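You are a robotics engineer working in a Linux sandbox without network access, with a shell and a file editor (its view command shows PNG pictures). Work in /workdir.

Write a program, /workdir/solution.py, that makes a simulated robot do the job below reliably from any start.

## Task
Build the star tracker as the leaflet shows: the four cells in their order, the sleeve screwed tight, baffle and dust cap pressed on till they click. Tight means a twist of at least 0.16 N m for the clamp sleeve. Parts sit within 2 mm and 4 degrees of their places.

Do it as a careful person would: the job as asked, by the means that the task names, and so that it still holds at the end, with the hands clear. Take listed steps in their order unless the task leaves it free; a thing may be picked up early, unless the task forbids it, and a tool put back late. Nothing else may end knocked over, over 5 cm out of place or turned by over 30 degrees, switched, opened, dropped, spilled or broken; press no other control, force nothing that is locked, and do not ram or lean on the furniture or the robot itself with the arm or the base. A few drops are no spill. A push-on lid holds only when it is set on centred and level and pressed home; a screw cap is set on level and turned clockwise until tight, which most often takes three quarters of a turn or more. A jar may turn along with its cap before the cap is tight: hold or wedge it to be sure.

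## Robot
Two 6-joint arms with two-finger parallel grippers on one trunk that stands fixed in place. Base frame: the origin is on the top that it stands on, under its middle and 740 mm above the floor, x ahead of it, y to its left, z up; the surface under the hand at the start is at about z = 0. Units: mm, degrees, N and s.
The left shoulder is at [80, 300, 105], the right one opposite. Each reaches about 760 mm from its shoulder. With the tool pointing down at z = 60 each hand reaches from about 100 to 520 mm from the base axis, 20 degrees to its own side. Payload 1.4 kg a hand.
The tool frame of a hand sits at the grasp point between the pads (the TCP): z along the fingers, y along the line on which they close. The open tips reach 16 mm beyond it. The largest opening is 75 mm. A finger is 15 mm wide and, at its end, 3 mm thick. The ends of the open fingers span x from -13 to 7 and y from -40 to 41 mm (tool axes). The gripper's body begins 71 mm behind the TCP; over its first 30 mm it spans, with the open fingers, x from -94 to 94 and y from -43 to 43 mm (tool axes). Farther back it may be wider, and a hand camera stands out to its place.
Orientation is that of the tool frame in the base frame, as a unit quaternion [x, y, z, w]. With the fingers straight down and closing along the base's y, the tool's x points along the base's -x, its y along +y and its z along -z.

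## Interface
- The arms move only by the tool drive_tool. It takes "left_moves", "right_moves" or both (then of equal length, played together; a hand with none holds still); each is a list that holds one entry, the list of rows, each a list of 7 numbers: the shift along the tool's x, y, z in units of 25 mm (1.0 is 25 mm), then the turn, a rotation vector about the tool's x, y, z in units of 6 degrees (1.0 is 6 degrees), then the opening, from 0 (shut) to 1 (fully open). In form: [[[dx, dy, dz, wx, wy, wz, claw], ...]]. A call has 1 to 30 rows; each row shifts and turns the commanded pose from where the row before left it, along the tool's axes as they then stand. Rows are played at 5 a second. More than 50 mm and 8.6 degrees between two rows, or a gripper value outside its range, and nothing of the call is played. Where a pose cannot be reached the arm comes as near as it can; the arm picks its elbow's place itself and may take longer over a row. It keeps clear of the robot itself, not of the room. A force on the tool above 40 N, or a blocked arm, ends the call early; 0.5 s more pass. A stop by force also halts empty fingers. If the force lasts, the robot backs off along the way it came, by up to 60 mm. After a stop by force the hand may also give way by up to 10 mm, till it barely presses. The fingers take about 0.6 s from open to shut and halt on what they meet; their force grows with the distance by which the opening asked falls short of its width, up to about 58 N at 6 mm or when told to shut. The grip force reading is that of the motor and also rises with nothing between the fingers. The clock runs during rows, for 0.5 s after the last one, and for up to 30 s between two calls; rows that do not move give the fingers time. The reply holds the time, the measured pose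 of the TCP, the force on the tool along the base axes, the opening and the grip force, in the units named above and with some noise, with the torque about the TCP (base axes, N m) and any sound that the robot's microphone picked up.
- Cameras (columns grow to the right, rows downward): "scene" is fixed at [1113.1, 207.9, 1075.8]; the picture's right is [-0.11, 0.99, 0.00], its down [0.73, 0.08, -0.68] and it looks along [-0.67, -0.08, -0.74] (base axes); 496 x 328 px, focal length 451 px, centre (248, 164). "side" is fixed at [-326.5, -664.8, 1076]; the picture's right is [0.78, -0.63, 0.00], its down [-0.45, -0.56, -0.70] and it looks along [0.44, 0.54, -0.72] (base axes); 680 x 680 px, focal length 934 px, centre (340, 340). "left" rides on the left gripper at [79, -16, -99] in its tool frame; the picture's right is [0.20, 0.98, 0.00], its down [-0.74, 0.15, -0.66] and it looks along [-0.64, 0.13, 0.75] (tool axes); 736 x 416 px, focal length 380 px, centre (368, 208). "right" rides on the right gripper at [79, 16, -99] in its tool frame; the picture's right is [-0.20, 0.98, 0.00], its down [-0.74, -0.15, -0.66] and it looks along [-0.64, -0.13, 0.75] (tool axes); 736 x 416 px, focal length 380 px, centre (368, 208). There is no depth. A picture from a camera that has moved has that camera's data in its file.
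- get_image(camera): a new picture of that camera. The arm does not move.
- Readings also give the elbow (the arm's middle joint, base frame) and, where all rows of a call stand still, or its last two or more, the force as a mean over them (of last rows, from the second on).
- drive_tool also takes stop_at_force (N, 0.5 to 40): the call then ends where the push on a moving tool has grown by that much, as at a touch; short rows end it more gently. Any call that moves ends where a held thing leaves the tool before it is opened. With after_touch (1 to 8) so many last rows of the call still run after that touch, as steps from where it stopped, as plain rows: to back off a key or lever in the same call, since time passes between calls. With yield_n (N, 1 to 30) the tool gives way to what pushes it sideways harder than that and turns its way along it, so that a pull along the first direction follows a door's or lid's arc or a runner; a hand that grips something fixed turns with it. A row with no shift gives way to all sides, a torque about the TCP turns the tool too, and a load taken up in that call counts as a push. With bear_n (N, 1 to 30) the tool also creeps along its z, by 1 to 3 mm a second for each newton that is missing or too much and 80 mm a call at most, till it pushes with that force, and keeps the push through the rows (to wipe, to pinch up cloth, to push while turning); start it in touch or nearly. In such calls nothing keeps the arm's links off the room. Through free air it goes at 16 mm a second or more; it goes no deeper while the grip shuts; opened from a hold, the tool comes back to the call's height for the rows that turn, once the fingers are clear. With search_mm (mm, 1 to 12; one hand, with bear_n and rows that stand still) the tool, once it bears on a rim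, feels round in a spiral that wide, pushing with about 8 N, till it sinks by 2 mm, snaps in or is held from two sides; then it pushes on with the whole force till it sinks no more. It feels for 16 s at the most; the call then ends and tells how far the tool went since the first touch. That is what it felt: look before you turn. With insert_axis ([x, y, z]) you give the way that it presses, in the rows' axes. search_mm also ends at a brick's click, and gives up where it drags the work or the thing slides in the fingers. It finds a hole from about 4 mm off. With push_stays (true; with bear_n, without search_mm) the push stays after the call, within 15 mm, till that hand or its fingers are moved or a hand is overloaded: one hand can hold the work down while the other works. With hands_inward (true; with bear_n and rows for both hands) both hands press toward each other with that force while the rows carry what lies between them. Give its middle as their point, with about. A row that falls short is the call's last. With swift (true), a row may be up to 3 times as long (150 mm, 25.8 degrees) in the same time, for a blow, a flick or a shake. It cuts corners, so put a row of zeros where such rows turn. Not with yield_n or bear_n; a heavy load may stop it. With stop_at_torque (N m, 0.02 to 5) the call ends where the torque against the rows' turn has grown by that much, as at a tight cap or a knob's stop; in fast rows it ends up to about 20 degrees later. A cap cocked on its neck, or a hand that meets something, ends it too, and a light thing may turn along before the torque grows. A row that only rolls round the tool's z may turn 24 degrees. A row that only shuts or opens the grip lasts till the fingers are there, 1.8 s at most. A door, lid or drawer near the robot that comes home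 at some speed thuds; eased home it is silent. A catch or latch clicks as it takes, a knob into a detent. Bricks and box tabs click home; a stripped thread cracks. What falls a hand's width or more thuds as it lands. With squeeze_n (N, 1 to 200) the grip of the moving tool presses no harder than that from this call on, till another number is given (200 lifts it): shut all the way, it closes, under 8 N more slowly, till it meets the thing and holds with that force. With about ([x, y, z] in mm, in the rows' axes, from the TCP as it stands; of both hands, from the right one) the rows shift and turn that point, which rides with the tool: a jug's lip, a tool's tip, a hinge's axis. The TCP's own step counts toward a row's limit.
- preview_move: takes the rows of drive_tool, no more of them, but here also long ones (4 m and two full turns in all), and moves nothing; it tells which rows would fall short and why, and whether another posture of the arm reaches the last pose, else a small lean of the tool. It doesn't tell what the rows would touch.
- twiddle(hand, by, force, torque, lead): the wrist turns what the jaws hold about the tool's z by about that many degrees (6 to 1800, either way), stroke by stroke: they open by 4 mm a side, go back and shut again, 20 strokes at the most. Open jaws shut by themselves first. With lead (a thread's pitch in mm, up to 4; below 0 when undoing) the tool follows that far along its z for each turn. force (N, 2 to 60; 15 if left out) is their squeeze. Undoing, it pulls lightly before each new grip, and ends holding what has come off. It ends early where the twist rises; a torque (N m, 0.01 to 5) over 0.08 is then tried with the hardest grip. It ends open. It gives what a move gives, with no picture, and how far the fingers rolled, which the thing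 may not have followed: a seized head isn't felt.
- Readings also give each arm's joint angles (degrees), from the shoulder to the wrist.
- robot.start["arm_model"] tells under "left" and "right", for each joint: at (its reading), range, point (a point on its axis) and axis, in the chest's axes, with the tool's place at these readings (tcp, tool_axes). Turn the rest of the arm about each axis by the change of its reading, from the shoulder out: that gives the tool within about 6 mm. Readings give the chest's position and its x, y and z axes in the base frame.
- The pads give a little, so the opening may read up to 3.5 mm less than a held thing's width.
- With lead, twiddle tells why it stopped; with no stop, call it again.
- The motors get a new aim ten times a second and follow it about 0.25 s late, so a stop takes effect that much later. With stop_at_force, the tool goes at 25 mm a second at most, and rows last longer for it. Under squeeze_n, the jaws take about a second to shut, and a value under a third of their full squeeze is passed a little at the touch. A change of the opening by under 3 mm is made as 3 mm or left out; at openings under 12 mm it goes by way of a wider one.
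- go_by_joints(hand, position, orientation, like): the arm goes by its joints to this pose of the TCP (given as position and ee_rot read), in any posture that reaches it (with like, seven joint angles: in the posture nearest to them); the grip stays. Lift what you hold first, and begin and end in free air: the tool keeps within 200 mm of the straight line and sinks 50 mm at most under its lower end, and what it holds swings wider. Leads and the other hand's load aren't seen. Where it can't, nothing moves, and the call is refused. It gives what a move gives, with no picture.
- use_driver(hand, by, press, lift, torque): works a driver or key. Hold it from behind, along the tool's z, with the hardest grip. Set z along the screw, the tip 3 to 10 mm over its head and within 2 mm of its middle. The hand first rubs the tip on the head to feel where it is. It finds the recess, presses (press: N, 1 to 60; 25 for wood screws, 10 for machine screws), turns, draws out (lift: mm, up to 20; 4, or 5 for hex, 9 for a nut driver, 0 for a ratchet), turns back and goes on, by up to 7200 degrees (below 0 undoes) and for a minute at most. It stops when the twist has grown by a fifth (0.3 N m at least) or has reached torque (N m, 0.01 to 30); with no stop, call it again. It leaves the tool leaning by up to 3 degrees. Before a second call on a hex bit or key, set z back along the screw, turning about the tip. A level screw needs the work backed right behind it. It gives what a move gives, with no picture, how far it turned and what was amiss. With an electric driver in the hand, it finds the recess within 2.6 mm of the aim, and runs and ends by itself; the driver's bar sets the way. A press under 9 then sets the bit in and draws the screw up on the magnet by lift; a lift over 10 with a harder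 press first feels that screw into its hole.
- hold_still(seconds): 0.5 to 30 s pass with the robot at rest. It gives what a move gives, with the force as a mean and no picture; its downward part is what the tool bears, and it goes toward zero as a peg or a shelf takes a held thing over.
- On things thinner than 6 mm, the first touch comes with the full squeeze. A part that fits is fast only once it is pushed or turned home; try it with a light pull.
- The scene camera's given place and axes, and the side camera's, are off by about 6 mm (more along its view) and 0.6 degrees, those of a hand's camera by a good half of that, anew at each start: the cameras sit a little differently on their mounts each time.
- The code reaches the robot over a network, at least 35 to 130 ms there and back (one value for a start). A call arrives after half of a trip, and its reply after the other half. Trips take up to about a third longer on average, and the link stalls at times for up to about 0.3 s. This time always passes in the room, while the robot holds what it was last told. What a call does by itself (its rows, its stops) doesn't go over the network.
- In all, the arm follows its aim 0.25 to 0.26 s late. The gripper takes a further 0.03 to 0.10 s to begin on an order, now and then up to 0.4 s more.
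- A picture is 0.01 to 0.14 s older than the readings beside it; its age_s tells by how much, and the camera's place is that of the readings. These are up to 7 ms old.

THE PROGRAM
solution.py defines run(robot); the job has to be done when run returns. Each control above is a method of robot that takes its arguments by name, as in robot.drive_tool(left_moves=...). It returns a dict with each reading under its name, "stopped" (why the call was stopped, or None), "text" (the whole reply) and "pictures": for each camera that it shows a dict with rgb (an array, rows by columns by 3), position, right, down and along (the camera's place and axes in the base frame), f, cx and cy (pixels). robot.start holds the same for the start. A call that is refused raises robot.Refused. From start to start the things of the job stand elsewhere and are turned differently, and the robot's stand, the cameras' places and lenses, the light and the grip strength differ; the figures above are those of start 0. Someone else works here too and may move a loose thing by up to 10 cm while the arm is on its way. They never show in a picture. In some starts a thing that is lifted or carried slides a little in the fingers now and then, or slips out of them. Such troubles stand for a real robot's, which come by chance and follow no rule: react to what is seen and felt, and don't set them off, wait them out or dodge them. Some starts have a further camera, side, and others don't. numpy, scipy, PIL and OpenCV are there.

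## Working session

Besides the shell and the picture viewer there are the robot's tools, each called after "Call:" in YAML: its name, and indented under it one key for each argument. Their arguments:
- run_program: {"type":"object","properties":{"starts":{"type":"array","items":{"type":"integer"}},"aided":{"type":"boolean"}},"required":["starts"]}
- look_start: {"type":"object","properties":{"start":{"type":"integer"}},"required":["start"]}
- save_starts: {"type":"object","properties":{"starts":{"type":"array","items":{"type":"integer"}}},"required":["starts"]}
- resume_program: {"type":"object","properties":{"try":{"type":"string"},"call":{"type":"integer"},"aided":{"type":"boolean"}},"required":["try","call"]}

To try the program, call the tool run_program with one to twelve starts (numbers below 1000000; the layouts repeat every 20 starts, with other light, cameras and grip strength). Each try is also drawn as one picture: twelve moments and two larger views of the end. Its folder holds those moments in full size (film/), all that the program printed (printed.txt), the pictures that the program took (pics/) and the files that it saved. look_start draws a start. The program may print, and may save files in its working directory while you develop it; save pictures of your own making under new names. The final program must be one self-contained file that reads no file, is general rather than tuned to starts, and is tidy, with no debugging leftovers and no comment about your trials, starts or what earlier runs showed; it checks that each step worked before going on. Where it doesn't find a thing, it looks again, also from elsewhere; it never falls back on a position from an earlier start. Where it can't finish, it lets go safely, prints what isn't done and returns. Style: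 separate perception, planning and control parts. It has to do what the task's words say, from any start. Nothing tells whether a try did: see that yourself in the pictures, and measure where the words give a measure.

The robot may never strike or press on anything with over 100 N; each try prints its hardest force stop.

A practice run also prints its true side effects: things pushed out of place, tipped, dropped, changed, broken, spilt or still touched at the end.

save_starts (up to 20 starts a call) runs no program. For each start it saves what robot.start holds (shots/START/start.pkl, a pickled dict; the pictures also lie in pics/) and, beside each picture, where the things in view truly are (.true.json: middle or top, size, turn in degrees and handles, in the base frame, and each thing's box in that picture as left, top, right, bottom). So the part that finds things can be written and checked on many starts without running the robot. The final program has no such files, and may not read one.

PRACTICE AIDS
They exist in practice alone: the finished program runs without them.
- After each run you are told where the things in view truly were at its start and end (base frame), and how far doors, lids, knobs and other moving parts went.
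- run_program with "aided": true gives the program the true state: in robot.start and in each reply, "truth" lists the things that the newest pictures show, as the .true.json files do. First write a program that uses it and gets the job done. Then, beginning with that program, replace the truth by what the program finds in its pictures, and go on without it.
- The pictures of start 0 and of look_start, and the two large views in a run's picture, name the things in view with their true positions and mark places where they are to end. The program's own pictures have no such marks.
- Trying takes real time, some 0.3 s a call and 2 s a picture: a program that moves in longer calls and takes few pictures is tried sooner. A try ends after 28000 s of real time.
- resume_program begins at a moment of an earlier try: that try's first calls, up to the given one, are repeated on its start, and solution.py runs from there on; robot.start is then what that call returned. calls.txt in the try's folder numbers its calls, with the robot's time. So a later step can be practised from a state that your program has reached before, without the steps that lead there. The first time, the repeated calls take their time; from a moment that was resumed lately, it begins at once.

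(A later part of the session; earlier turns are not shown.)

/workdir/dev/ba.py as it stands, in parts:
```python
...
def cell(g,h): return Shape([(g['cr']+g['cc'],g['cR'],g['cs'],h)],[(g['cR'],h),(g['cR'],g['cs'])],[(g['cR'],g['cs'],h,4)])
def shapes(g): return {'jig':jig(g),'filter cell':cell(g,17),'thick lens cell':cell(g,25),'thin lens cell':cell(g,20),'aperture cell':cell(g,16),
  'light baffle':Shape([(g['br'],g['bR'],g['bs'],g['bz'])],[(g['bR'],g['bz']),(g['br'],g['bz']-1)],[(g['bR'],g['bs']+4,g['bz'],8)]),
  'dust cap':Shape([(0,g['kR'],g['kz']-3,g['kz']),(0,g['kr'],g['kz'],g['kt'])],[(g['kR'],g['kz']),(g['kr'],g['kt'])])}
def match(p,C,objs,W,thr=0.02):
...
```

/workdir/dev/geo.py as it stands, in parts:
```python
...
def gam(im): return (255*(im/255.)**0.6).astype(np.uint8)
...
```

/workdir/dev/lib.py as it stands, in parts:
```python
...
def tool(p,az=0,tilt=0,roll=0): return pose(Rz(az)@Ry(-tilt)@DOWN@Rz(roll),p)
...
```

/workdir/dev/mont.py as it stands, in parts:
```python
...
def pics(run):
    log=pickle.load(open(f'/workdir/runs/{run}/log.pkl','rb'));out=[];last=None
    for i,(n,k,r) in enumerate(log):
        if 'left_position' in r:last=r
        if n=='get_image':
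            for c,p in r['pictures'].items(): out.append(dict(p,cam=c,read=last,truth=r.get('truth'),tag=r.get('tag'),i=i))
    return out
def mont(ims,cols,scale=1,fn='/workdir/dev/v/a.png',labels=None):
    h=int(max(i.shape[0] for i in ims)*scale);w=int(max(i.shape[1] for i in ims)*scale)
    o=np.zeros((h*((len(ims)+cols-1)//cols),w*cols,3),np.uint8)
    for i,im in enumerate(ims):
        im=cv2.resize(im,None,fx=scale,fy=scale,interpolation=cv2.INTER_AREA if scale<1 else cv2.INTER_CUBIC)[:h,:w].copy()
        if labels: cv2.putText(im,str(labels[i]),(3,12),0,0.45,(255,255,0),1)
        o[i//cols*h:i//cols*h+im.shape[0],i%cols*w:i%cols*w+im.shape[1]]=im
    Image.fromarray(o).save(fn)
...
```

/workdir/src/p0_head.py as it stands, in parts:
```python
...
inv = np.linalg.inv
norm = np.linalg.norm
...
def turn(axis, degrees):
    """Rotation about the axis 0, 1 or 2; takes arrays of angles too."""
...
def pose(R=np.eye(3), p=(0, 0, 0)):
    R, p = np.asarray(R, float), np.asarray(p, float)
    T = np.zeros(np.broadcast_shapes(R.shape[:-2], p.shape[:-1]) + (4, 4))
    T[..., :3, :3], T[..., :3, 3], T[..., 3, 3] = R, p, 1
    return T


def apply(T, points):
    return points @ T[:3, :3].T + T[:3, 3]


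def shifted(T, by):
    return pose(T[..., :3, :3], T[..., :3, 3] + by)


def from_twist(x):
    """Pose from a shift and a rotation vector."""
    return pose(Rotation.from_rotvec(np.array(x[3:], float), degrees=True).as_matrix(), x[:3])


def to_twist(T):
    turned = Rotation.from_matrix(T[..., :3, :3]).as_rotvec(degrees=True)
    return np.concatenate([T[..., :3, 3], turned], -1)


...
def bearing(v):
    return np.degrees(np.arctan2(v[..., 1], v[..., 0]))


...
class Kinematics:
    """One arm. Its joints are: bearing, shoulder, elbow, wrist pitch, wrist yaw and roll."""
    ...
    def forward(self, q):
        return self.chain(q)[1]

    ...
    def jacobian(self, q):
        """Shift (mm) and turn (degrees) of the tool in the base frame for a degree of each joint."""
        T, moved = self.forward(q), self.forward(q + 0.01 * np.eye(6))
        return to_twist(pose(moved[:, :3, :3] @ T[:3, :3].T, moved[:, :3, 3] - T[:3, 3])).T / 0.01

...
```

View /workdir/dev/v/a.png

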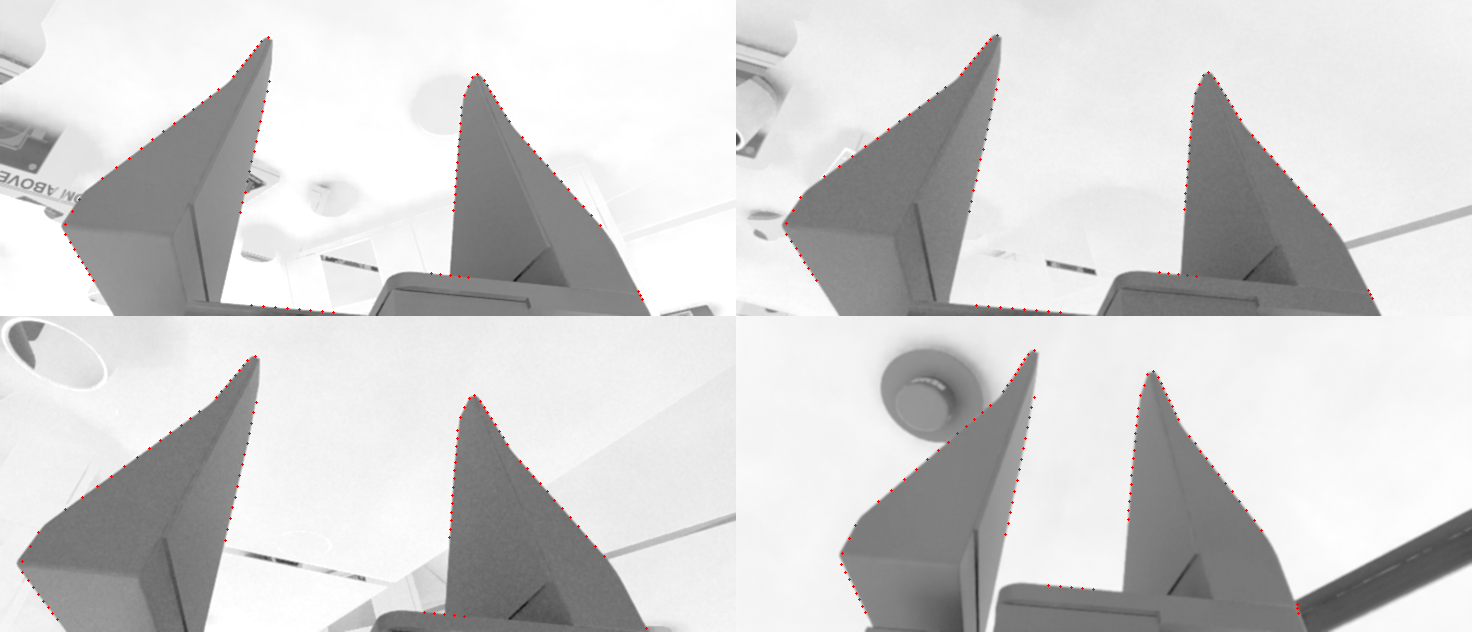

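```bash
cd /workdir
cd dev && python3 - <<'E'
from mont import *
import glob,os
for d in sorted(glob.glob('/workdir/runs/0[01]*')):
    if os.path.exists(d+'/log.pkl'):
        P=pics(d.split('/')[-1]);print(d.split('/')[-1],len(P),[f"{i}:{p['cam'][0]}:{p['tag']}" for i,p in enumerate(P)] if d.split('/')[-1][:3]>'006' else '')
E
```

```text
004_start8 34 
005_start8 18 
006_start8 7 
007_start8 26 ['0:r:filter above', '1:r:filter held', '2:r:filter held', '3:l:filter shown', '4:r:filter hover', '5:r:filter down', '6:r:filter left', '7:l:thick above', '8:l:thick held', '9:l:thick held', '10:r:thick shown', '11:l:thick hover', '12:l:thick down', '13:l:thick left', '14:l:aperture above', '15:l:aperture held', '16:l:aperture held', '17:l:aperture hover', '18:l:aperture down', '19:l:aperture left', '20:l:thin above', '21:l:thin held', '22:l:thin held', '23:l:thin hover', '24:l:thin down', '25:l:thin left']
008_start8 19 ['0:r:filter above', '1:r:filter held', '2:r:filter hover', '3:r:filter down', '4:r:filter left', '5:l:thick above', '6:l:thick held', '7:l:thick hover', '8:l:thick down', '9:l:thick left', '10:l:aperture above', '11:l:aperture held', '12:l:aperture hover', '13:l:aperture down', '14:l:aperture left', '15:l:thin above', '16:l:thin held', '17:l:thin above', '18:l:thin held']
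009_start8 20 ['0:r:filter above', '1:r:filter held', '2:r:filter hover', '3:r:filter down', '4:r:filter left', '5:l:thick above', '6:l:thick held', '7:l:thick hover', '8:l:thick down', '9:l:thick left', '10:l:aperture above', '11:l:aperture held', '12:l:aperture hover', '13:l:aperture down', '14:l:aperture left', '15:l:thin above', '16:l:thin held', '17:l:thin hover', '18:l:thin down', '19:l:thin left']
010_start8 10 ['0:r:sleeve', '1:r:sleeve', '2:r:sleeve', '3:r:held', '4:l:hd100', '5:l:hd60', '6:l:hd10', '7:l:hd-40', '8:l:hd-70', '9:r:down']
011_start8 9 ['0:r:sleeve', '1:r:pre', '2:r:at', '3:r:held', '4:r:near', '5:r:hover', '6:r:hover', '7:r:hover', '8:r:hover']
012_start8 18 ['0:r:sleeve', '1:r:sleeve', '2:r:sleeve', '3:r:sleeve', '4:r:pre', '5:r:at', '6:r:held', '7:r:near', '8:r:hover', '9:r:hover', '10:r:hover', '11:r:down12', '12:r:down30', '13:r:down50', '14:r:down60', '15:r:down66', '16:r:down72', '17:r:down78']
013_start8 14 ['0:r:near', '1:r:hover', '2:r:hover', '3:r:hover', '4:r:hover', '5:r:down12', '6:r:down30', '7:r:down50', '8:r:down60', '9:r:down66', '10:r:down72', '11:r:open', '12:r:back', '13:r:top']
014_start8 22 ['0:r:sleeve', '1:r:down', '2:r:pre', '3:r:at', '4:r:held', '5:r:near', '6:r:hover', '7:r:hover', '8:r:hover', '9:r:hover', '10:r:down12', '11:r:down30', '12:r:down50', '13:r:down60', '14:r:down66', '15:r:down72', '16:r:open', '17:r:back', '18:r:top', '19:r:grip', '20:r:tw', '21:r:tw']
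015_start8 55 ['0:r:top', '1:r:top', '2:r:top', '3:r:top', '4:r:top', '5:r:top', '6:r:top', '7:r:top', '8:r:top', '9:r:top', '10:r:top', '11:r:top', '12:r:top', '13:r:top', '14:r:top', '15:r:top', '16:r:top', '17:r:top', '18:r:top', '19:r:top', '20:r:top', '21:r:top', '22:r:top', '23:r:top', '24:r:top', '25:r:top', '26:r:top', '27:r:top', '28:r:top', '29:r:top', '30:r:top', '31:r:top', '32:r:top', '33:r:top', '34:r:top', '35:r:top', '36:r:top', '37:r:top', '38:r:top', '39:r:top', '40:r:top', '41:r:top', '42:r:top', '43:r:top', '44:r:top', '45:r:top', '46:r:top', '47:r:top', '48:r:top', '49:r:top', '50:r:top', '51:r:top', '52:r:top', '53:r:top', '54:r:top']
016_start8 10 ['0:r:top', '1:r:top', '2:r:top', '3:r:top', '4:r:top', '5:r:top', '6:r:top', '7:r:top', '8:r:top', '9:r:top']
017_start8 1 ['0:r:top']
018_start8 23 ['0:r:baffle', '1:r:baffle at', '2:r:held', '3:r:near', '4:r:hover', '5:r:hover', '6:r:hover', '7:r:down5', '8:r:down10', '9:r:down14', '10:r:pressed', '11:r:after', '12:l:cap', '13:l:cap at', '14:l:held', '15:l:near', '16:l:hover', '17:l:hover', '18:l:hover', '19:l:down5', '20:l:down10', '21:l:pressed', '22:l:after']
```

```bash
cd /workdir/dev && python3 - <<'E'
from geo import *
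A=pics('009_start8');B=pics('014_start8');C=pics('018_start8')
sel=[A[2],A[7],A[10],A[12],A[17],A[19],B[2],B[4],B[8],B[18],C[0],C[5]]
mont([gam(p['rgb'])[:370,110:630] for p in sel],3,1.2,labels=[p['tag'] for p in sel])
E
```

```text
(no output)
```

View /workdir/dev/v/a.png

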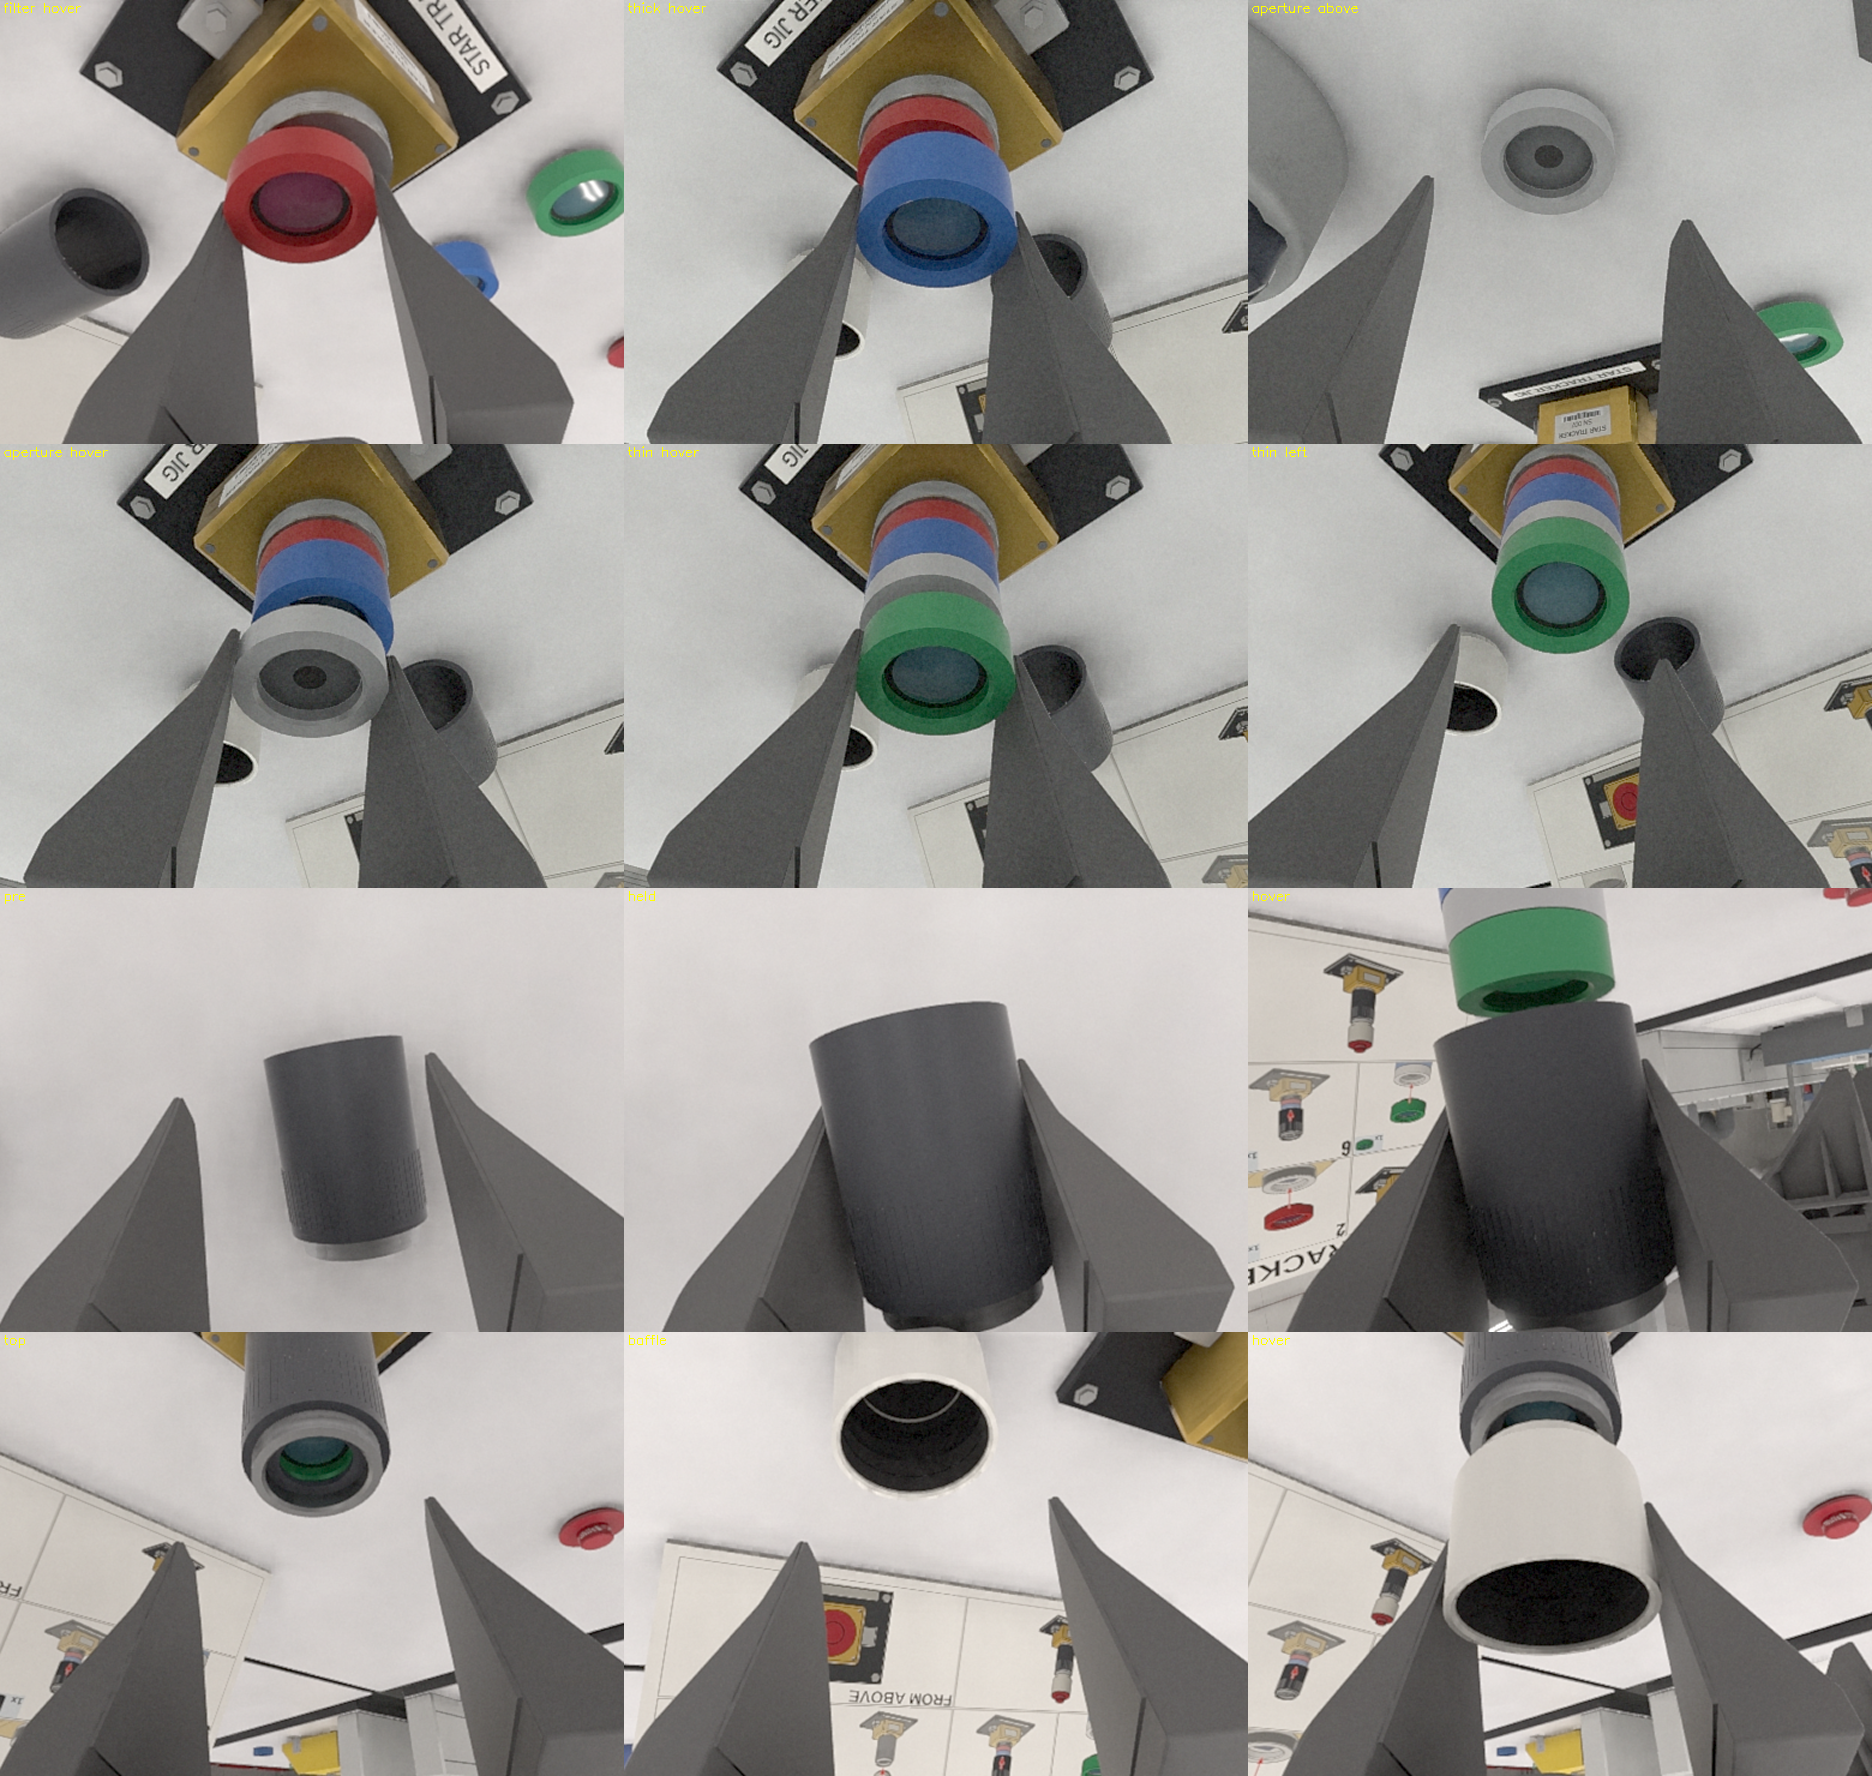

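```bash
cd /workdir && cat > src/p1_things.py <<'E'
from p0_head import *  # build: drop


# ======================================================================================
# Models of the things
# ======================================================================================

RED, GREEN, BLUE, GOLD, DARK, LIGHT = (1 << i for i in range(6))
GREY = DARK | LIGHT
ANY = 63


class Shape:
    """Solids with their colours, and the edges that a camera sees of them.

    tubes: (inner radius, outer radius, foot, top, colour) round the z axis
    boxes: (low corner, high corner, colour)
    rings: (radius, z);  walls: (radius, foot, top);  lines: (end, end)
    """

    SPACING = 2.5

    def __init__(self, tubes=(), rings=(), walls=(), boxes=(), lines=()):
        self.tubes, self.rings, self.walls = list(tubes), list(rings), list(walls)
        self.boxes, self.lines = list(boxes), list(lines)
        edges = [self._ring(*ring) for ring in self.rings] + [self._line(*ends, 2.0) for ends in self.lines]
        self.fixed_edges = np.vstack(edges + [np.zeros((0, 6))])
        ends = [[s * r, s * r, z] for _, r, foot, top, _ in self.tubes for s, z in ((-1, foot), (1, top))]
        ends = np.array(ends + [end for box in self.boxes for end in box[:2]], float)
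        self.middle = (ends.min(0) + ends.max(0)) / 2
        self.span = norm(np.ptp(ends, axis=0)) / 2

    def _ring(self, radius, z):
        t = np.linspace(0, 2 * np.pi, int(2 * np.pi * radius / self.SPACING), endpoint=False)
        return np.c_[radius * np.cos(t), radius * np.sin(t), 0 * t + z, -np.sin(t), np.cos(t), 0 * t]

    def _line(self, a, b, sparse=1.0):
        a, along = np.array(a, float), np.subtract(b, a)
        n = int(max(2, norm(along) / self.SPACING / sparse))
        return np.c_[a + np.outer(np.arange(1, n + 1) / (n + 1), along), np.tile(along / norm(along), (n, 1))]

    def topped(self, other, z):
        """This shape with a round one set on its axis at the height z."""
        return Shape(self.tubes + [(ri, ro, a + z, b + z, c) for ri, ro, a, b, c in other.tubes],
                     self.rings + [(r, h + z) for r, h in other.rings],
                     self.walls + [(r, a + z, b + z) for r, a, b in other.walls], self.boxes, self.lines)

    def edges(self, eye):
        """Points on the edges and their tangents, hidden ones included."""
        edges = [self.fixed_edges]
        for radius, foot, top in self.walls:
            half = np.arccos(min(1.0, radius / norm(eye[:2])))
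            for side in (-half, half):
                x, y = radius * turn(2, bearing(eye) + np.degrees(side))[:2, 0]
                edges.append(self._line((x, y, foot), (x, y, top)))
        edges = np.vstack(edges)
        return edges[:, :3], edges[:, 3:]

    def cast(self, eye, rays, skin=0.25):
        """How far each ray runs till it meets a solid, and that solid's colour."""
        rays = np.where(np.abs(rays) < 1e-9, 1e-9, rays)
        a, b = (rays[:, :2] ** 2).sum(1), rays[:, :2] @ eye[:2]

        def within(radius):
            half = np.sqrt(np.maximum(b * b - a * (eye[:2] @ eye[:2] - radius ** 2), 0))
            return (-b - half) / a, (-b + half) / a

        spans = []
        for inner, outer, foot, top, colour in self.tubes:
            planes = (np.array([[foot + skin], [top - skin]]) - eye[2]) / rays[:, 2]
            enter, leave = within(outer - skin)
            enter, leave = np.maximum(enter, planes.min(0)), np.minimum(leave, planes.max(0))
            if inner:
                bore = within(inner + skin)
                enter = np.where((enter > bore[0]) & (enter < bore[1]), bore[1], enter)
            spans.append((enter, leave, colour))
        for low, high, colour in self.boxes:
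            planes = np.array([np.add(low, skin) - eye, np.subtract(high, skin) - eye])[:, None] / rays
            spans.append((planes.min(0).max(1), planes.max(0).min(1), colour))
        distance, colours = np.full(len(rays), np.inf), np.zeros(len(rays), np.uint8)
        for enter, leave, colour in spans:
            nearer = (enter > 0) & (enter < leave) & (enter < distance)
            distance[nearer], colours[nearer] = enter[nearer], colour
        return distance, colours


def rectangle(x0, x1, y0, y1, z):
    corners = [(x0, y0, z), (x1, y0, z), (x1, y1, z), (x0, y1, z)]
    return [(corners[i - 1], corners[i]) for i in range(4)]


JIG = Shape(tubes=[(15.4, 24, 48.5, 62, GREY)],
            rings=[(24, 62), (24, 48.5), (15.4, 62)],
            walls=[(24, 48.5, 62)],
            boxes=[((-60, -70, 0), (60, 70, 6.5), DARK), ((-58, -52, 6), (-46, 52, 6.7), GREY),
                   ((-36, -36, 0), (36, 36, 45.5), GOLD | DARK), ((-33, -33, 0), (33, 33, 48.5), GOLD),
                   ((-36.2, -20, 14), (-35, 20, 38), GREY), ((-13, -52, 0), (13, 52, 20), GREY),
                   ((-11, -11, 48), (11, 11, 56), ANY)],
            lines=rectangle(-60, 60, -70, 70, 6.5) + rectangle(-60, 60, -70, 70, 0)
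            + rectangle(-58, -46, -52, 52, 6.7) + rectangle(-36, 36, -36, 36, 45.5))


def cell_shape(height, colour, window):
    return Shape(tubes=[(15.3, 22.5, 5, height, colour), (13, 15, 0, 5, colour),
                        (0, 15.6, 5, height - 5.5, window)],
                 rings=[(22.5, height), (22.5, 5), (15.3, height), (15.3, height - 5.5), (15, 0)],
                 walls=[(22.5, 5, height)])


SHAPES = {
    "filter cell": cell_shape(17, RED, ANY),
    "thick lens cell": cell_shape(25, BLUE, ANY),
    "aperture cell": cell_shape(16, LIGHT, DARK),
    "thin lens cell": cell_shape(20, GREEN, ANY),
    "clamp sleeve": Shape([(24.7, 28, 0, 71, DARK), (19, 24, 69, 79, GREY)],
                          [(28, 0), (24.7, 0), (28, 71), (24, 79), (19, 79)], [(28, 0, 45), (24, 71, 79)]),
    "light baffle": Shape([(26.5, 29, 15, 56, LIGHT), (26, 26.8, 15, 55.9, DARK), (0, 26.5, 14, 16, DARK),
                           (16, 24, 7, 15, LIGHT), (16, 19, 0, 7, LIGHT)],
                          [(29, 56), (26, 56)], [(29, 20, 56)]),
    "dust cap": Shape([(0, 25, 0, 7, RED), (0, 29, 7, 10.5, RED), (0, 13, 10, 23.5, RED)],
                      [(29, 10.5), (29, 7), (13, 23.5)], [(13, 10.5, 23.5)]),
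}
E
cat > src/p2_view.py <<'E'
from p1_things import *  # build: drop


# ======================================================================================
# Perception
# ======================================================================================

def moved(T, step):
    """The pose shifted, and turned about its own origin, in the base's axes."""
    return pose(from_twist(step)[:3, :3] @ T[:3, :3], T[:3, 3] + step[:3])


def offset(T, origin):
    """The step that takes `origin` to T."""
    return to_twist(pose(T[..., :3, :3] @ origin[:3, :3].T, T[..., :3, 3] - origin[:3, 3]))


def carried(lever):
    """Maps a body's step at one point to its step at a point that lies `lever` further."""
    A = np.eye(6)
    A[:3, 3:] = np.cross(np.eye(3), np.radians(lever)).T
    return A


def spread(sigmas, R=np.eye(3)):
    """Covariance of a step, from its standard deviations in the axes R."""
    A = np.kron(np.eye(2), R) * np.array(sigmas, float)
    return A @ A.T


def lookup(image, pixels):
    pixels = pixels.astype(np.float32)
    return cv2.remap(image, pixels[..., 0], pixels[..., 1], cv2.INTER_LINEAR, borderMode=cv2.BORDER_REPLICATE)


def colour_kinds(rgb, usable):
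    """Sorts the pixels into a few colours, with the table as the white."""
    smooth = cv2.GaussianBlur(rgb.astype(np.float32), (0, 0), 1.0)
    seen = smooth[::4, ::4][usable[::4, ::4]]
    white = np.median(seen[seen.min(1) >= np.median(seen.min(1))], 0)
    r, g, b = np.moveaxis(smooth / white + 0.02, -1, 0)
    kinds = np.select([(r > 1.9 * g) & (r > 1.6 * b), (g > 1.45 * r) & (g > 1.15 * b),
                       (b > 1.7 * r) & (b > 1.3 * g), (r > 1.8 * b) & (g > 1.4 * b), r + g + b < 1.3],
                      [RED, GREEN, BLUE, GOLD, DARK], LIGHT)
    return (kinds * usable).astype(np.uint8)


class View:
    """A picture, with the pose of its camera and the covariance of that pose."""

    def __init__(self, picture, camera, doubt):
        self.rgb, self.focal = picture["rgb"], picture["f"]
        self.centre = np.array([picture["cx"], picture["cy"]]) - 0.5
        self.camera, self.doubt = camera, doubt
        self.tone = cv2.GaussianBlur(np.sqrt(self.rgb.astype(np.float32) / 255), (0, 0), 0.6)
        gx, gy = (cv2.Sobel(self.tone, cv2.CV_32F, *way, scale=1 / 8) for way in ((1, 0), (0, 1)))
        xx, xy, yy = ((a * b).mean(2) for a, b in ((gx, gx), (gx, gy), (gy, gy)))
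        self.faint = max(0.008, 2.5 * np.sqrt(np.median(xx + yy)))
        xx, xy, yy = (cv2.GaussianBlur(m, (0, 0), 1.5) for m in (xx, xy, yy))
        self.grain = np.dstack([xx - yy, 2 * xy]) / (xx + yy + self.faint ** 2)[..., None]
        self.kinds = None

    def hide(self, polygons):
        """Leaves out the border and what these convex solids cover."""
        covered = np.ones(self.rgb.shape[:2], np.uint8)
        covered[1:-1, 1:-1] = 0
        for corners in polygons:
            cv2.fillConvexPoly(covered, cv2.convexHull(self.project(corners).round().astype(np.int32)), 1)
        usable = cv2.dilate(covered, np.ones((7, 7), np.uint8)) == 0
        self.kinds = colour_kinds(self.rgb, usable)
        self.grain *= usable[..., None]

    def project(self, points):
        local = (points - self.camera[:3, 3]) @ self.camera[:3, :3]
        return local[..., :2] / np.maximum(local[..., 2:], 5.0) * self.focal + self.centre

    def rays(self, pixels):
        flat = (pixels - self.centre) / self.focal
        rays = np.concatenate([flat, np.ones_like(flat[..., :1])], -1) @ self.camera[:3, :3].T
        return rays / norm(rays, axis=-1, keepdims=True)

    def at(self, image, pixels):
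        x, y = np.moveaxis(np.rint(pixels).astype(int), -1, 0)
        return image[y.clip(0, image.shape[0] - 1), x.clip(0, image.shape[1] - 1)]

    def cast(self, shape, T, rays):
        return shape.cast(apply(inv(T), self.camera[:3, 3]), rays @ T[:3, :3])

    def normals(self, points, tangents):
        along = self.project(points + 0.1 * tangents) - self.project(points)
        return along[:, ::-1] * [1, -1] / (norm(along, axis=1, keepdims=True) + 1e-9)

    def outline(self, shape, T, others=()):
        """The edge points that no solid hides, and the edges' normals in the picture."""
        points, tangents = shape.edges(apply(inv(T), self.camera[:3, 3]))
        points, tangents = apply(T, points), tangents @ T[:3, :3].T
        distance = norm(points - self.camera[:3, 3], axis=1)
        rays = (points - self.camera[:3, 3]) / distance[:, None]
        free = np.all([self.cast(*thing, rays)[0] > distance for thing in [(shape, T), *others]], 0)
        return points[free], self.normals(points[free], tangents[free])

    def face(self, shape, T, others=()):
        """A grid of pixels that the thing covers, and the colours that it may have there."""
        middle = apply(T, shape.middle)
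        steps = np.linspace(-1, 1, 28) * shape.span * self.focal / norm(middle - self.camera[:3, 3])
        pixels = self.project(middle) + np.stack(np.meshgrid(steps, steps), -1).reshape(-1, 2)
        distance, colours = self.cast(shape, T, self.rays(pixels))
        telling = (colours > 0) & (colours != ANY)
        for thing in others:
            telling &= self.cast(*thing, self.rays(pixels))[0] > distance
        return pixels[telling], colours[telling]

    def slide(self, shape, T, reach, others=()):
        """The pose within `reach` across the line of sight that matches best, and how well."""
        points, normals = self.outline(shape, T, others)
        pixels, colours = self.face(shape, T, others)
        if len(points) < 10 or len(pixels) < 5:
            return T, -1.0
        middle = apply(T, shape.middle)
        distance = norm(middle - self.camera[:3, 3])
        steps = 2.0 * np.arange(-np.ceil(reach * self.focal / distance / 2), reach * self.focal / distance / 2 + 1)
        shifts = np.stack(np.meshgrid(steps, steps), -1).reshape(-1, 1, 2)
        few, fewer = slice(0, None, 1 + len(points) // 150), slice(0, None, 1 + len(pixels) // 120)
        nx, ny = normals[few].T
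        grain = self.at(self.grain, self.project(points[few]) + shifts)
        kinds = self.at(self.kinds, pixels[fewer] + shifts)
        match = ((grain * np.c_[nx * nx - ny * ny, 2 * nx * ny]).sum(2).mean(1)
                 + 0.5 * np.where(kinds & colours[fewer], 1, -1.0 * (kinds > 0)).mean(1))
        ray = self.rays(self.project(middle) + shifts[match.argmax(), 0])
        return shifted(T, self.camera[:3, 3] + distance * ray - middle), match.max()

    def nearest_edges(self, points, normals, reach):
        """How many pixels along its normal each point lies from an edge; NaN where there is none."""
        across = np.arange(-reach - 1, reach + 1.01, 0.5)
        line = self.project(points)[:, None] + across[:, None] * normals[:, None]
        along = normals[:, None, ::-1] * [1, -1]
        profile = sum(lookup(self.tone, line + k * along) for k in (-2, -1, 0, 1, 2)) / 5
        slope = np.sqrt(((profile[:, 2:] - profile[:, :-2]) ** 2).mean(2))
        before, here, after, across = slope[:, :-2], slope[:, 1:-1], slope[:, 2:], across[2:-2]
        peaks = (here >= before) & (here > after) & (here > self.faint)
        liking = peaks * np.sqrt(here) * np.exp(-1.4 * (across / reach) ** 2)
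        best = np.arange(len(points)), liking.argmax(1)
        bend = np.minimum(before + after - 2 * here, -1e-9)
        place = across + 0.25 * (before - after) / bend
        return np.where(peaks[best], place[best], np.nan)

    def gradients(self, points, normals, origin):
        """Pixels along the normals for each unit of a step about the origin."""
        local = (points - self.camera[:3, 3]) @ self.camera[:3, :3]
        slope = np.c_[normals, -(normals * local[:, :2]).sum(1) / local[:, 2]] * self.focal / local[:, 2:]
        slope = slope @ self.camera[:3, :3].T
        return np.c_[slope, np.radians(np.cross(points - origin, slope))]

    def usable_outline(self, shape, T, others):
        points, normals = self.outline(shape, T, others)
        usable = self.at(self.kinds, self.project(points)) > 0
        return points[usable], normals[usable], len(points)

    def fit(self, shape, T, expected, covariance, others=(), reaches=(6, 5, 4, 3, 2.5, 2, 2)):
        """Draws the shape's edges onto the picture's, starting from T."""
        prior, information = inv(covariance), np.zeros((6, 6))
        for reach in reaches:
            points, normals, _ = self.usable_outline(shape, T, others)
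            if len(points) < 10:
                break
            gaps = self.nearest_edges(points, normals, reach)
            found = ~np.isnan(gaps)
            J, gaps = self.gradients(points, normals, T[:3, 3])[found], gaps[found]
            step = np.zeros(6)
            for _ in range(5):
                weights = 1 / (1 + ((gaps - J @ step) * 5 / reach) ** 2)
                information = J.T @ (J * weights[:, None])
                step = np.linalg.solve(information + prior, J.T @ (weights * gaps) - prior @ offset(T, expected))
            T = moved(T, step)
        return Match(self, shape, T, information, others, expected, prior)


class Match:
    """A fitted pose, with what speaks for it."""

    def __init__(self, view, shape, T, information, others, expected, prior):
        self.pose, self.information = T, information
        self.covariance = inv(information + prior)
        points, normals, whole = view.usable_outline(shape, T, others)
        self.points, self.in_sight = len(points), len(points) / max(whole, 1)
        self.edge_share = (np.abs(view.nearest_edges(points, normals, 2)) < 0.9).mean() if len(points) else 0.0
        pixels, colours = view.face(shape, T, others)
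        kinds = view.at(view.kinds, pixels)
        self.colour_share = ((kinds & colours) > 0).sum() / max((kinds > 0).sum(), 1)
        away = offset(T, expected)
        self.surprise = np.sqrt(away @ prior @ away)
        self.quality = self.edge_share * self.colour_share * min(1.0, self.points / 50)


class Hand:
    """The fingers as the hand's camera sees them; they show how that camera sits on the tool."""

    # Corners of a finger: x, distance outward from its pad, z.
    TIP, TIP_OUT, TIP_BACK = (5.9, 0.4, 16.3), (5.85, 2.8, 15.2), (-5.6, -0.5, 14.0)
    KNEE, HIP, HEEL = (6.05, 7.4, -11.7), (6.3, 25.0, -54.4), (3.4, 25.7, -61.0)
    FIN, FIN_OUT, FIN_END = (-50.8, 2.1, -34.2), (-29.75, 23.9, -62.4), (-90, 5, -62)
    SLIDE = [(5.6, -28, -63.1), (5.0, 0, -62.9)]
    RAIL = [(-2.7, -28, -69.4), (-3.0, 0, -69.3)]

    def __init__(self, mount):
        self.nominal = self.mount = mount
        self.near = np.sign(mount[1, 3])
        self.brightest = 0
        self.agreement = 0.0

    @staticmethod
    def corners(points, side, gap):
        return (np.array(points, float) + [0, gap / 2, 0]) * [1, side, 1]

    def solids(self, gap):
        """Convex pieces that cover the gripper, in the tool's frame."""
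        tip = [self.TIP, self.TIP_OUT, self.TIP_BACK, self.KNEE, (6, 0, -12), (-30, 1, -12), (-26, 5, -12)]
        root = tip[3:] + [self.HIP, self.HEEL, self.FIN_OUT, self.FIN, self.FIN_END, (6, 1, -62)]
        slide = [(x, y, z) for x in (-3, 7) for y in (-37, 25) for z in (-63, -72)]
        body = [(x, y, z) for x, z in ((-3, -69.3), (20, -95)) for y in (-60, 60)]
        return ([self.corners(piece, side, gap) for piece in (tip, root) for side in (-1, 1)]
                + [self.corners(slide, -self.near, gap), np.array(body)])

    def edges(self, gap):
        """Points on the silhouette, and tangents that have the finger on one and the same side."""
        near, far = self.near, -self.near
        pieces = [(self.KNEE, self.TIP_OUT, near, 0.1, 0.9), (self.HIP, self.KNEE, near, 0.1, 0.9),
                  (self.FIN_OUT, self.HEEL, near, 0.4, 0.95), (self.TIP_BACK, self.FIN, near, 0.08, 0.8),
                  (self.TIP_OUT, self.KNEE, far, 0.1, 0.9), (self.KNEE, self.HIP, far, 0.1, 0.8),
                  (self.FIN, self.TIP_BACK, far, 0.35, 0.95), (*self.SLIDE, far, 0.05, 0.35)]
        points, tangents = [], []
        for a, b, side, first, last in pieces:
            a, b = self.corners([a, b], side, gap)
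            points.append(a + np.outer(np.linspace(first, last, 12), b - a))
            tangents.append(np.tile(far * (b - a) / norm(b - a), (12, 1)))
        return np.vstack(points), np.vstack(tangents)

    def calibrate(self, picture, gap):
        """Fits the mount to the open, empty fingers, against the brightest background seen so far."""
        self.brightest = np.maximum(self.brightest, picture["rgb"])
        view = View(dict(picture, rgb=self.brightest), self.nominal, None)
        grey = view.tone.mean(2)
        points, tangents = self.edges(gap)
        normals = view.normals(points, tangents)
        grid = np.meshgrid(*(np.arange(-most, most + 1, 1.5) for most in (6, 6, 12)))
        shifts = np.stack(grid, -1).reshape(-1, 3) @ self.nominal[:3, :3].T
        pixels = view.project(points + shifts[:, None])
        contrast = (lookup(grey, pixels + 6 * normals) - lookup(grey, pixels - 6 * normals)).clip(-0.2, 0.2)
        T = pose(p=self.nominal[:3, 3] + shifts[contrast.mean(1).argmax()])
        prior = inv(spread([2, 2, 4, 0.3, 0.3, 0.3], self.nominal[:3, :3]))
        home = pose(p=self.nominal[:3, 3])
        for reach in (10, 8, 6, 4, 3, 2, 2):
            seen = apply(T @ inv(home), points)
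            gaps = view.nearest_edges(seen, normals, reach)
            found = ~np.isnan(gaps)
            J, step = view.gradients(seen, normals, T[:3, 3])[found], np.zeros(6)
            for _ in range(5):
                weights = 1 / (1 + ((gaps[found] - J @ step) * 4 / reach) ** 2)
                step = np.linalg.solve(J.T @ (J * weights[:, None]) + prior,
                                       J.T @ (weights * gaps[found]) - prior @ offset(T, home))
            T = moved(T, step)
        self.mount = home @ inv(T) @ self.nominal
        self.agreement = (np.abs(gaps) < 0.8).mean()
E
cat > dev/common.py <<'E'
import sys,pickle,time,glob;sys.path[:0]=['/workdir/dev','/workdir/src']
from p2_view import *
from mont import pics,mont
np.set_printoptions(suppress=True,linewidth=190,precision=2)
u,_,vt=np.linalg.svd(np.array([[.2032,-.7388,-.6425],[.9791,.1541,.1324],[.0012,-.656,.7547]]))
M0={'left':pose(u@vt,(79.0,-16.3,-99.35))};M0['right']=np.diag([1,-1,1,1.])@M0['left']@np.diag([-1,1,1,1.])
ST=pickle.load(open('/workdir/shots/8/start.pkl','rb'))
KIN={s:Kinematics(ST['arm_model'][s],np.array([0,0,105.])) for s in M0}
def qof(r,side):
    kin=KIN[side];T=pose(Rotation.from_quat(r[side+'_ee_rot']).as_matrix(),r[side+'_position']);sg=1 if side=='left' else -1
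    q=(np.array(r[side+'_joint angles'])[[0,1,3,4,5,6]]-[0,0,0,0,90,0])*[-sg,1,1,1,sg,-sg]
    w=1/np.array([.1,.1,.1,.12,.12,.12]);e=offset(T,kin.forward(q))
    return q+np.linalg.lstsq(np.vstack([kin.jacobian(q)*w[:,None],np.eye(6)/.07]),np.r_[e*w,np.zeros(6)],rcond=None)[0]
def gam(im): return (255*(im/255.)**0.6).astype(np.uint8)
def draw(v,things,z=1,im=None,crop=None):
    im=cv2.resize(gam(v.rgb),None,fx=z,fy=z,interpolation=cv2.INTER_CUBIC) if im is None else im
    for k,(sh,T) in enumerate(things):
        P,N,_=v.usable_outline(sh,T,things[:k]+things[k+1:])
        if len(P)==0:continue
        g=v.nearest_edges(P,N,2)
        for u,e in zip(v.project(P),g):
            x,y=((u+.5)*z-.5).round().astype(int);im[y:y+1+(z>1),x:x+1+(z>1)]=(0,255,0) if abs(e)<.9 else (255,0,255)
    return im
PAL=np.zeros((64,3),np.uint8);PAL[[RED,GREEN,BLUE,GOLD,DARK,LIGHT]]=[(255,0,0),(0,200,0),(0,80,255),(230,190,0),(70,70,70),(220,220,220)]
SURVEY=[f'020_start{s}' for s in range(20,30)]+[f'021_start{s}' for s in range(30,40)]
E
cat > dev/t21.py <<'E'
from common import *
V,X=pickle.load(open('fingers.pkl','rb'));ims=[]
for run in SURVEY:
    P=pics(run);o=run[-2:]
    for side in M0:
        h=Hand(M0[side]);res=[]
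        for p in [p for p in P if p['cam']==side and 'gap' not in p['tag']][:3]:
            h.calibrate(p,75);res.append((to_twist(inv(M0[side])@h.mount),h.agreement))
        o+=f" | {res[-1][0].round(1)} d {norm(res[0][0][:3]-res[-1][0][:3]):.1f} ag {res[0][1]:.2f} {res[-1][1]:.2f}"
        if run[-1] in '147':
            p=[p for p in P if p['cam']==side][2];v=View(p,h.mount,None);v.hide(h.solids(75));ims.append(np.where(v.kinds[...,None]>0,PAL[v.kinds]//2+p['rgb']//2,p['rgb']//2+np.array([0,0,60],np.uint8)))
    print(o)
mont(ims,3,.8)
E
cd dev && time python3 t21.py
```

```text
20 | [-1.7 -0.5 -2.6 -0.1 -0.1 -0.1] d 0.0 ag 0.99 0.99 | [ 0.9  3.1  2.7 -0.4 -0.  -0.1] d 0.1 ag 0.96 0.97
21 | [ 1.8 -2.5  7.9  0.   0.1  0.2] d 0.0 ag 0.95 0.97 | [ 1.  -1.3  3.   0.2  0.  -0.1] d 0.1 ag 1.00 1.00
22 | [-0.2 -1.5  3.9  0.4  0.1  0.2] d 0.1 ag 0.97 0.99 | [-0.1 -0.1 -1.5 -0.2 -0.   0.1] d 0.1 ag 0.98 0.98
23 | [-0.6 -0.6 -1.   0.1 -0.1 -0.1] d 0.1 ag 1.00 1.00 | [-3.2 -1.8 -5.7  0.2 -0.1  0.1] d 0.1 ag 0.99 0.99
24 | [ 0.4 -0.9  4.3  0.   0.2  0.4] d 0.0 ag 0.95 0.96 | [-2.   0.4  0.4 -0.4 -0.1 -0.1] d 0.0 ag 0.95 0.99
25 | [ 1.1 -1.5  5.3 -0.   0.1  0.3] d 0.0 ag 0.99 0.98 | [-0.9  1.3 -2.8  0.3  0.   0.1] d 0.1 ag 1.00 1.00
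26 | [-1.   0.4  3.2  0.1 -0.   0.1] d 0.0 ag 0.98 0.96 | [ 0.1 -0.9 -5.   0.2 -0.  -0. ] d 0.1 ag 0.93 0.98
27 | [ 0.9  0.7 -2.6  0.1  0.1 -0.1] d 0.1 ag 0.99 0.97 | [ 0.7 -2.8 -4.3 -0.  -0.1 -0.2] d 0.2 ag 0.91 0.99
28 | [ 1.5  0.  -0.1 -0.2  0.  -0.2] d 0.0 ag 0.99 0.99 | [ 1.  -2.2  2.7 -0.   0.1  0.2] d 0.1 ag 0.99 0.96
29 | [ 4.3 -4.2 -3.6  0.1  0.2  0.1] d 0.0 ag 0.97 0.97 | [-0.8 -2.5  0.3  0.   0.   0.1] d 0.1 ag 0.94 0.99
30 | [ 3.7  2.2  5.9 -0.1  0.3  0.1] d 0.1 ag 0.94 0.95 | [-0.6 -1.7  3.5  0.4 -0.1  0.1] d 0.1 ag 0.98 0.99
31 | [-0.5 -1.8 -1.9 -0.   0.1  0.1] d 0.1 ag 0.98 1.00 | [-2.7  1.1  6.2 -0.3 -0.2 -0.2] d 0.0 ag 0.98 0.99
32 | [ 2.  -0.5 -2.1  0.1  0.1  0.2] d 0.1 ag 0.99 1.00 | [-0.5  1.8  2.3 -0.1 -0.1 -0.3] d 0.0 ag 0.97 0.99
33 | [ 0.   3.5 -7.1 -0.2  0.1  0.1] d 0.0 ag 0.92 0.92 | [-3.6  2.6 -0.8 -0.1 -0.1 -0.1] d 0.1 ag 1.00 0.99
34 | [-0.4 -0.  -4.1 -0.  -0.  -0.2] d 0.1 ag 0.99 0.99 | [ 1.4 -1.4  5.4 -0.1  0.2  0.1] d 0.1 ag 0.93 0.98
35 | [ 1.6  1.  -3.1  0.2  0.3  0.2] d 0.1 ag 0.98 0.99 | [ 3.5  1.1 -0.4 -0.1  0.1 -0.1] d 0.1 ag 0.98 0.98
36 | [ 1.6  0.4  2.5 -0.1  0.  -0.1] d 0.0 ag 0.98 0.98 | [ 0.1 -2.4  5.3  0.3  0.  -0. ] d 0.1 ag 0.94 0.93
37 | [-1.9  0.8 -3.2 -0.4 -0.   0. ] d 4.5 ag 0.54 0.97 | [ 3.7  2.4  1.8  0.1 -0.  -0.3] d 0.1 ag 0.93 0.94
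38 | [-1.6  0.4  3.2  0.2 -0.   0.1] d 3.5 ag 0.68 0.99 | [ 0.4  1.7 -1.6  0.3 -0.1 -0. ] d 3.5 ag 0.64 1.00
39 | [ 1.8  1.2  4.3  0.2  0.1 -0.1] d 0.1 ag 0.99 0.99 | [-3.6 -0.5 -4.3 -0.2 -0.2  0. ] d 0.0 ag 0.96 0.99
real	0m6.948s
user	0m6.924s
sys	0m0.286s
```

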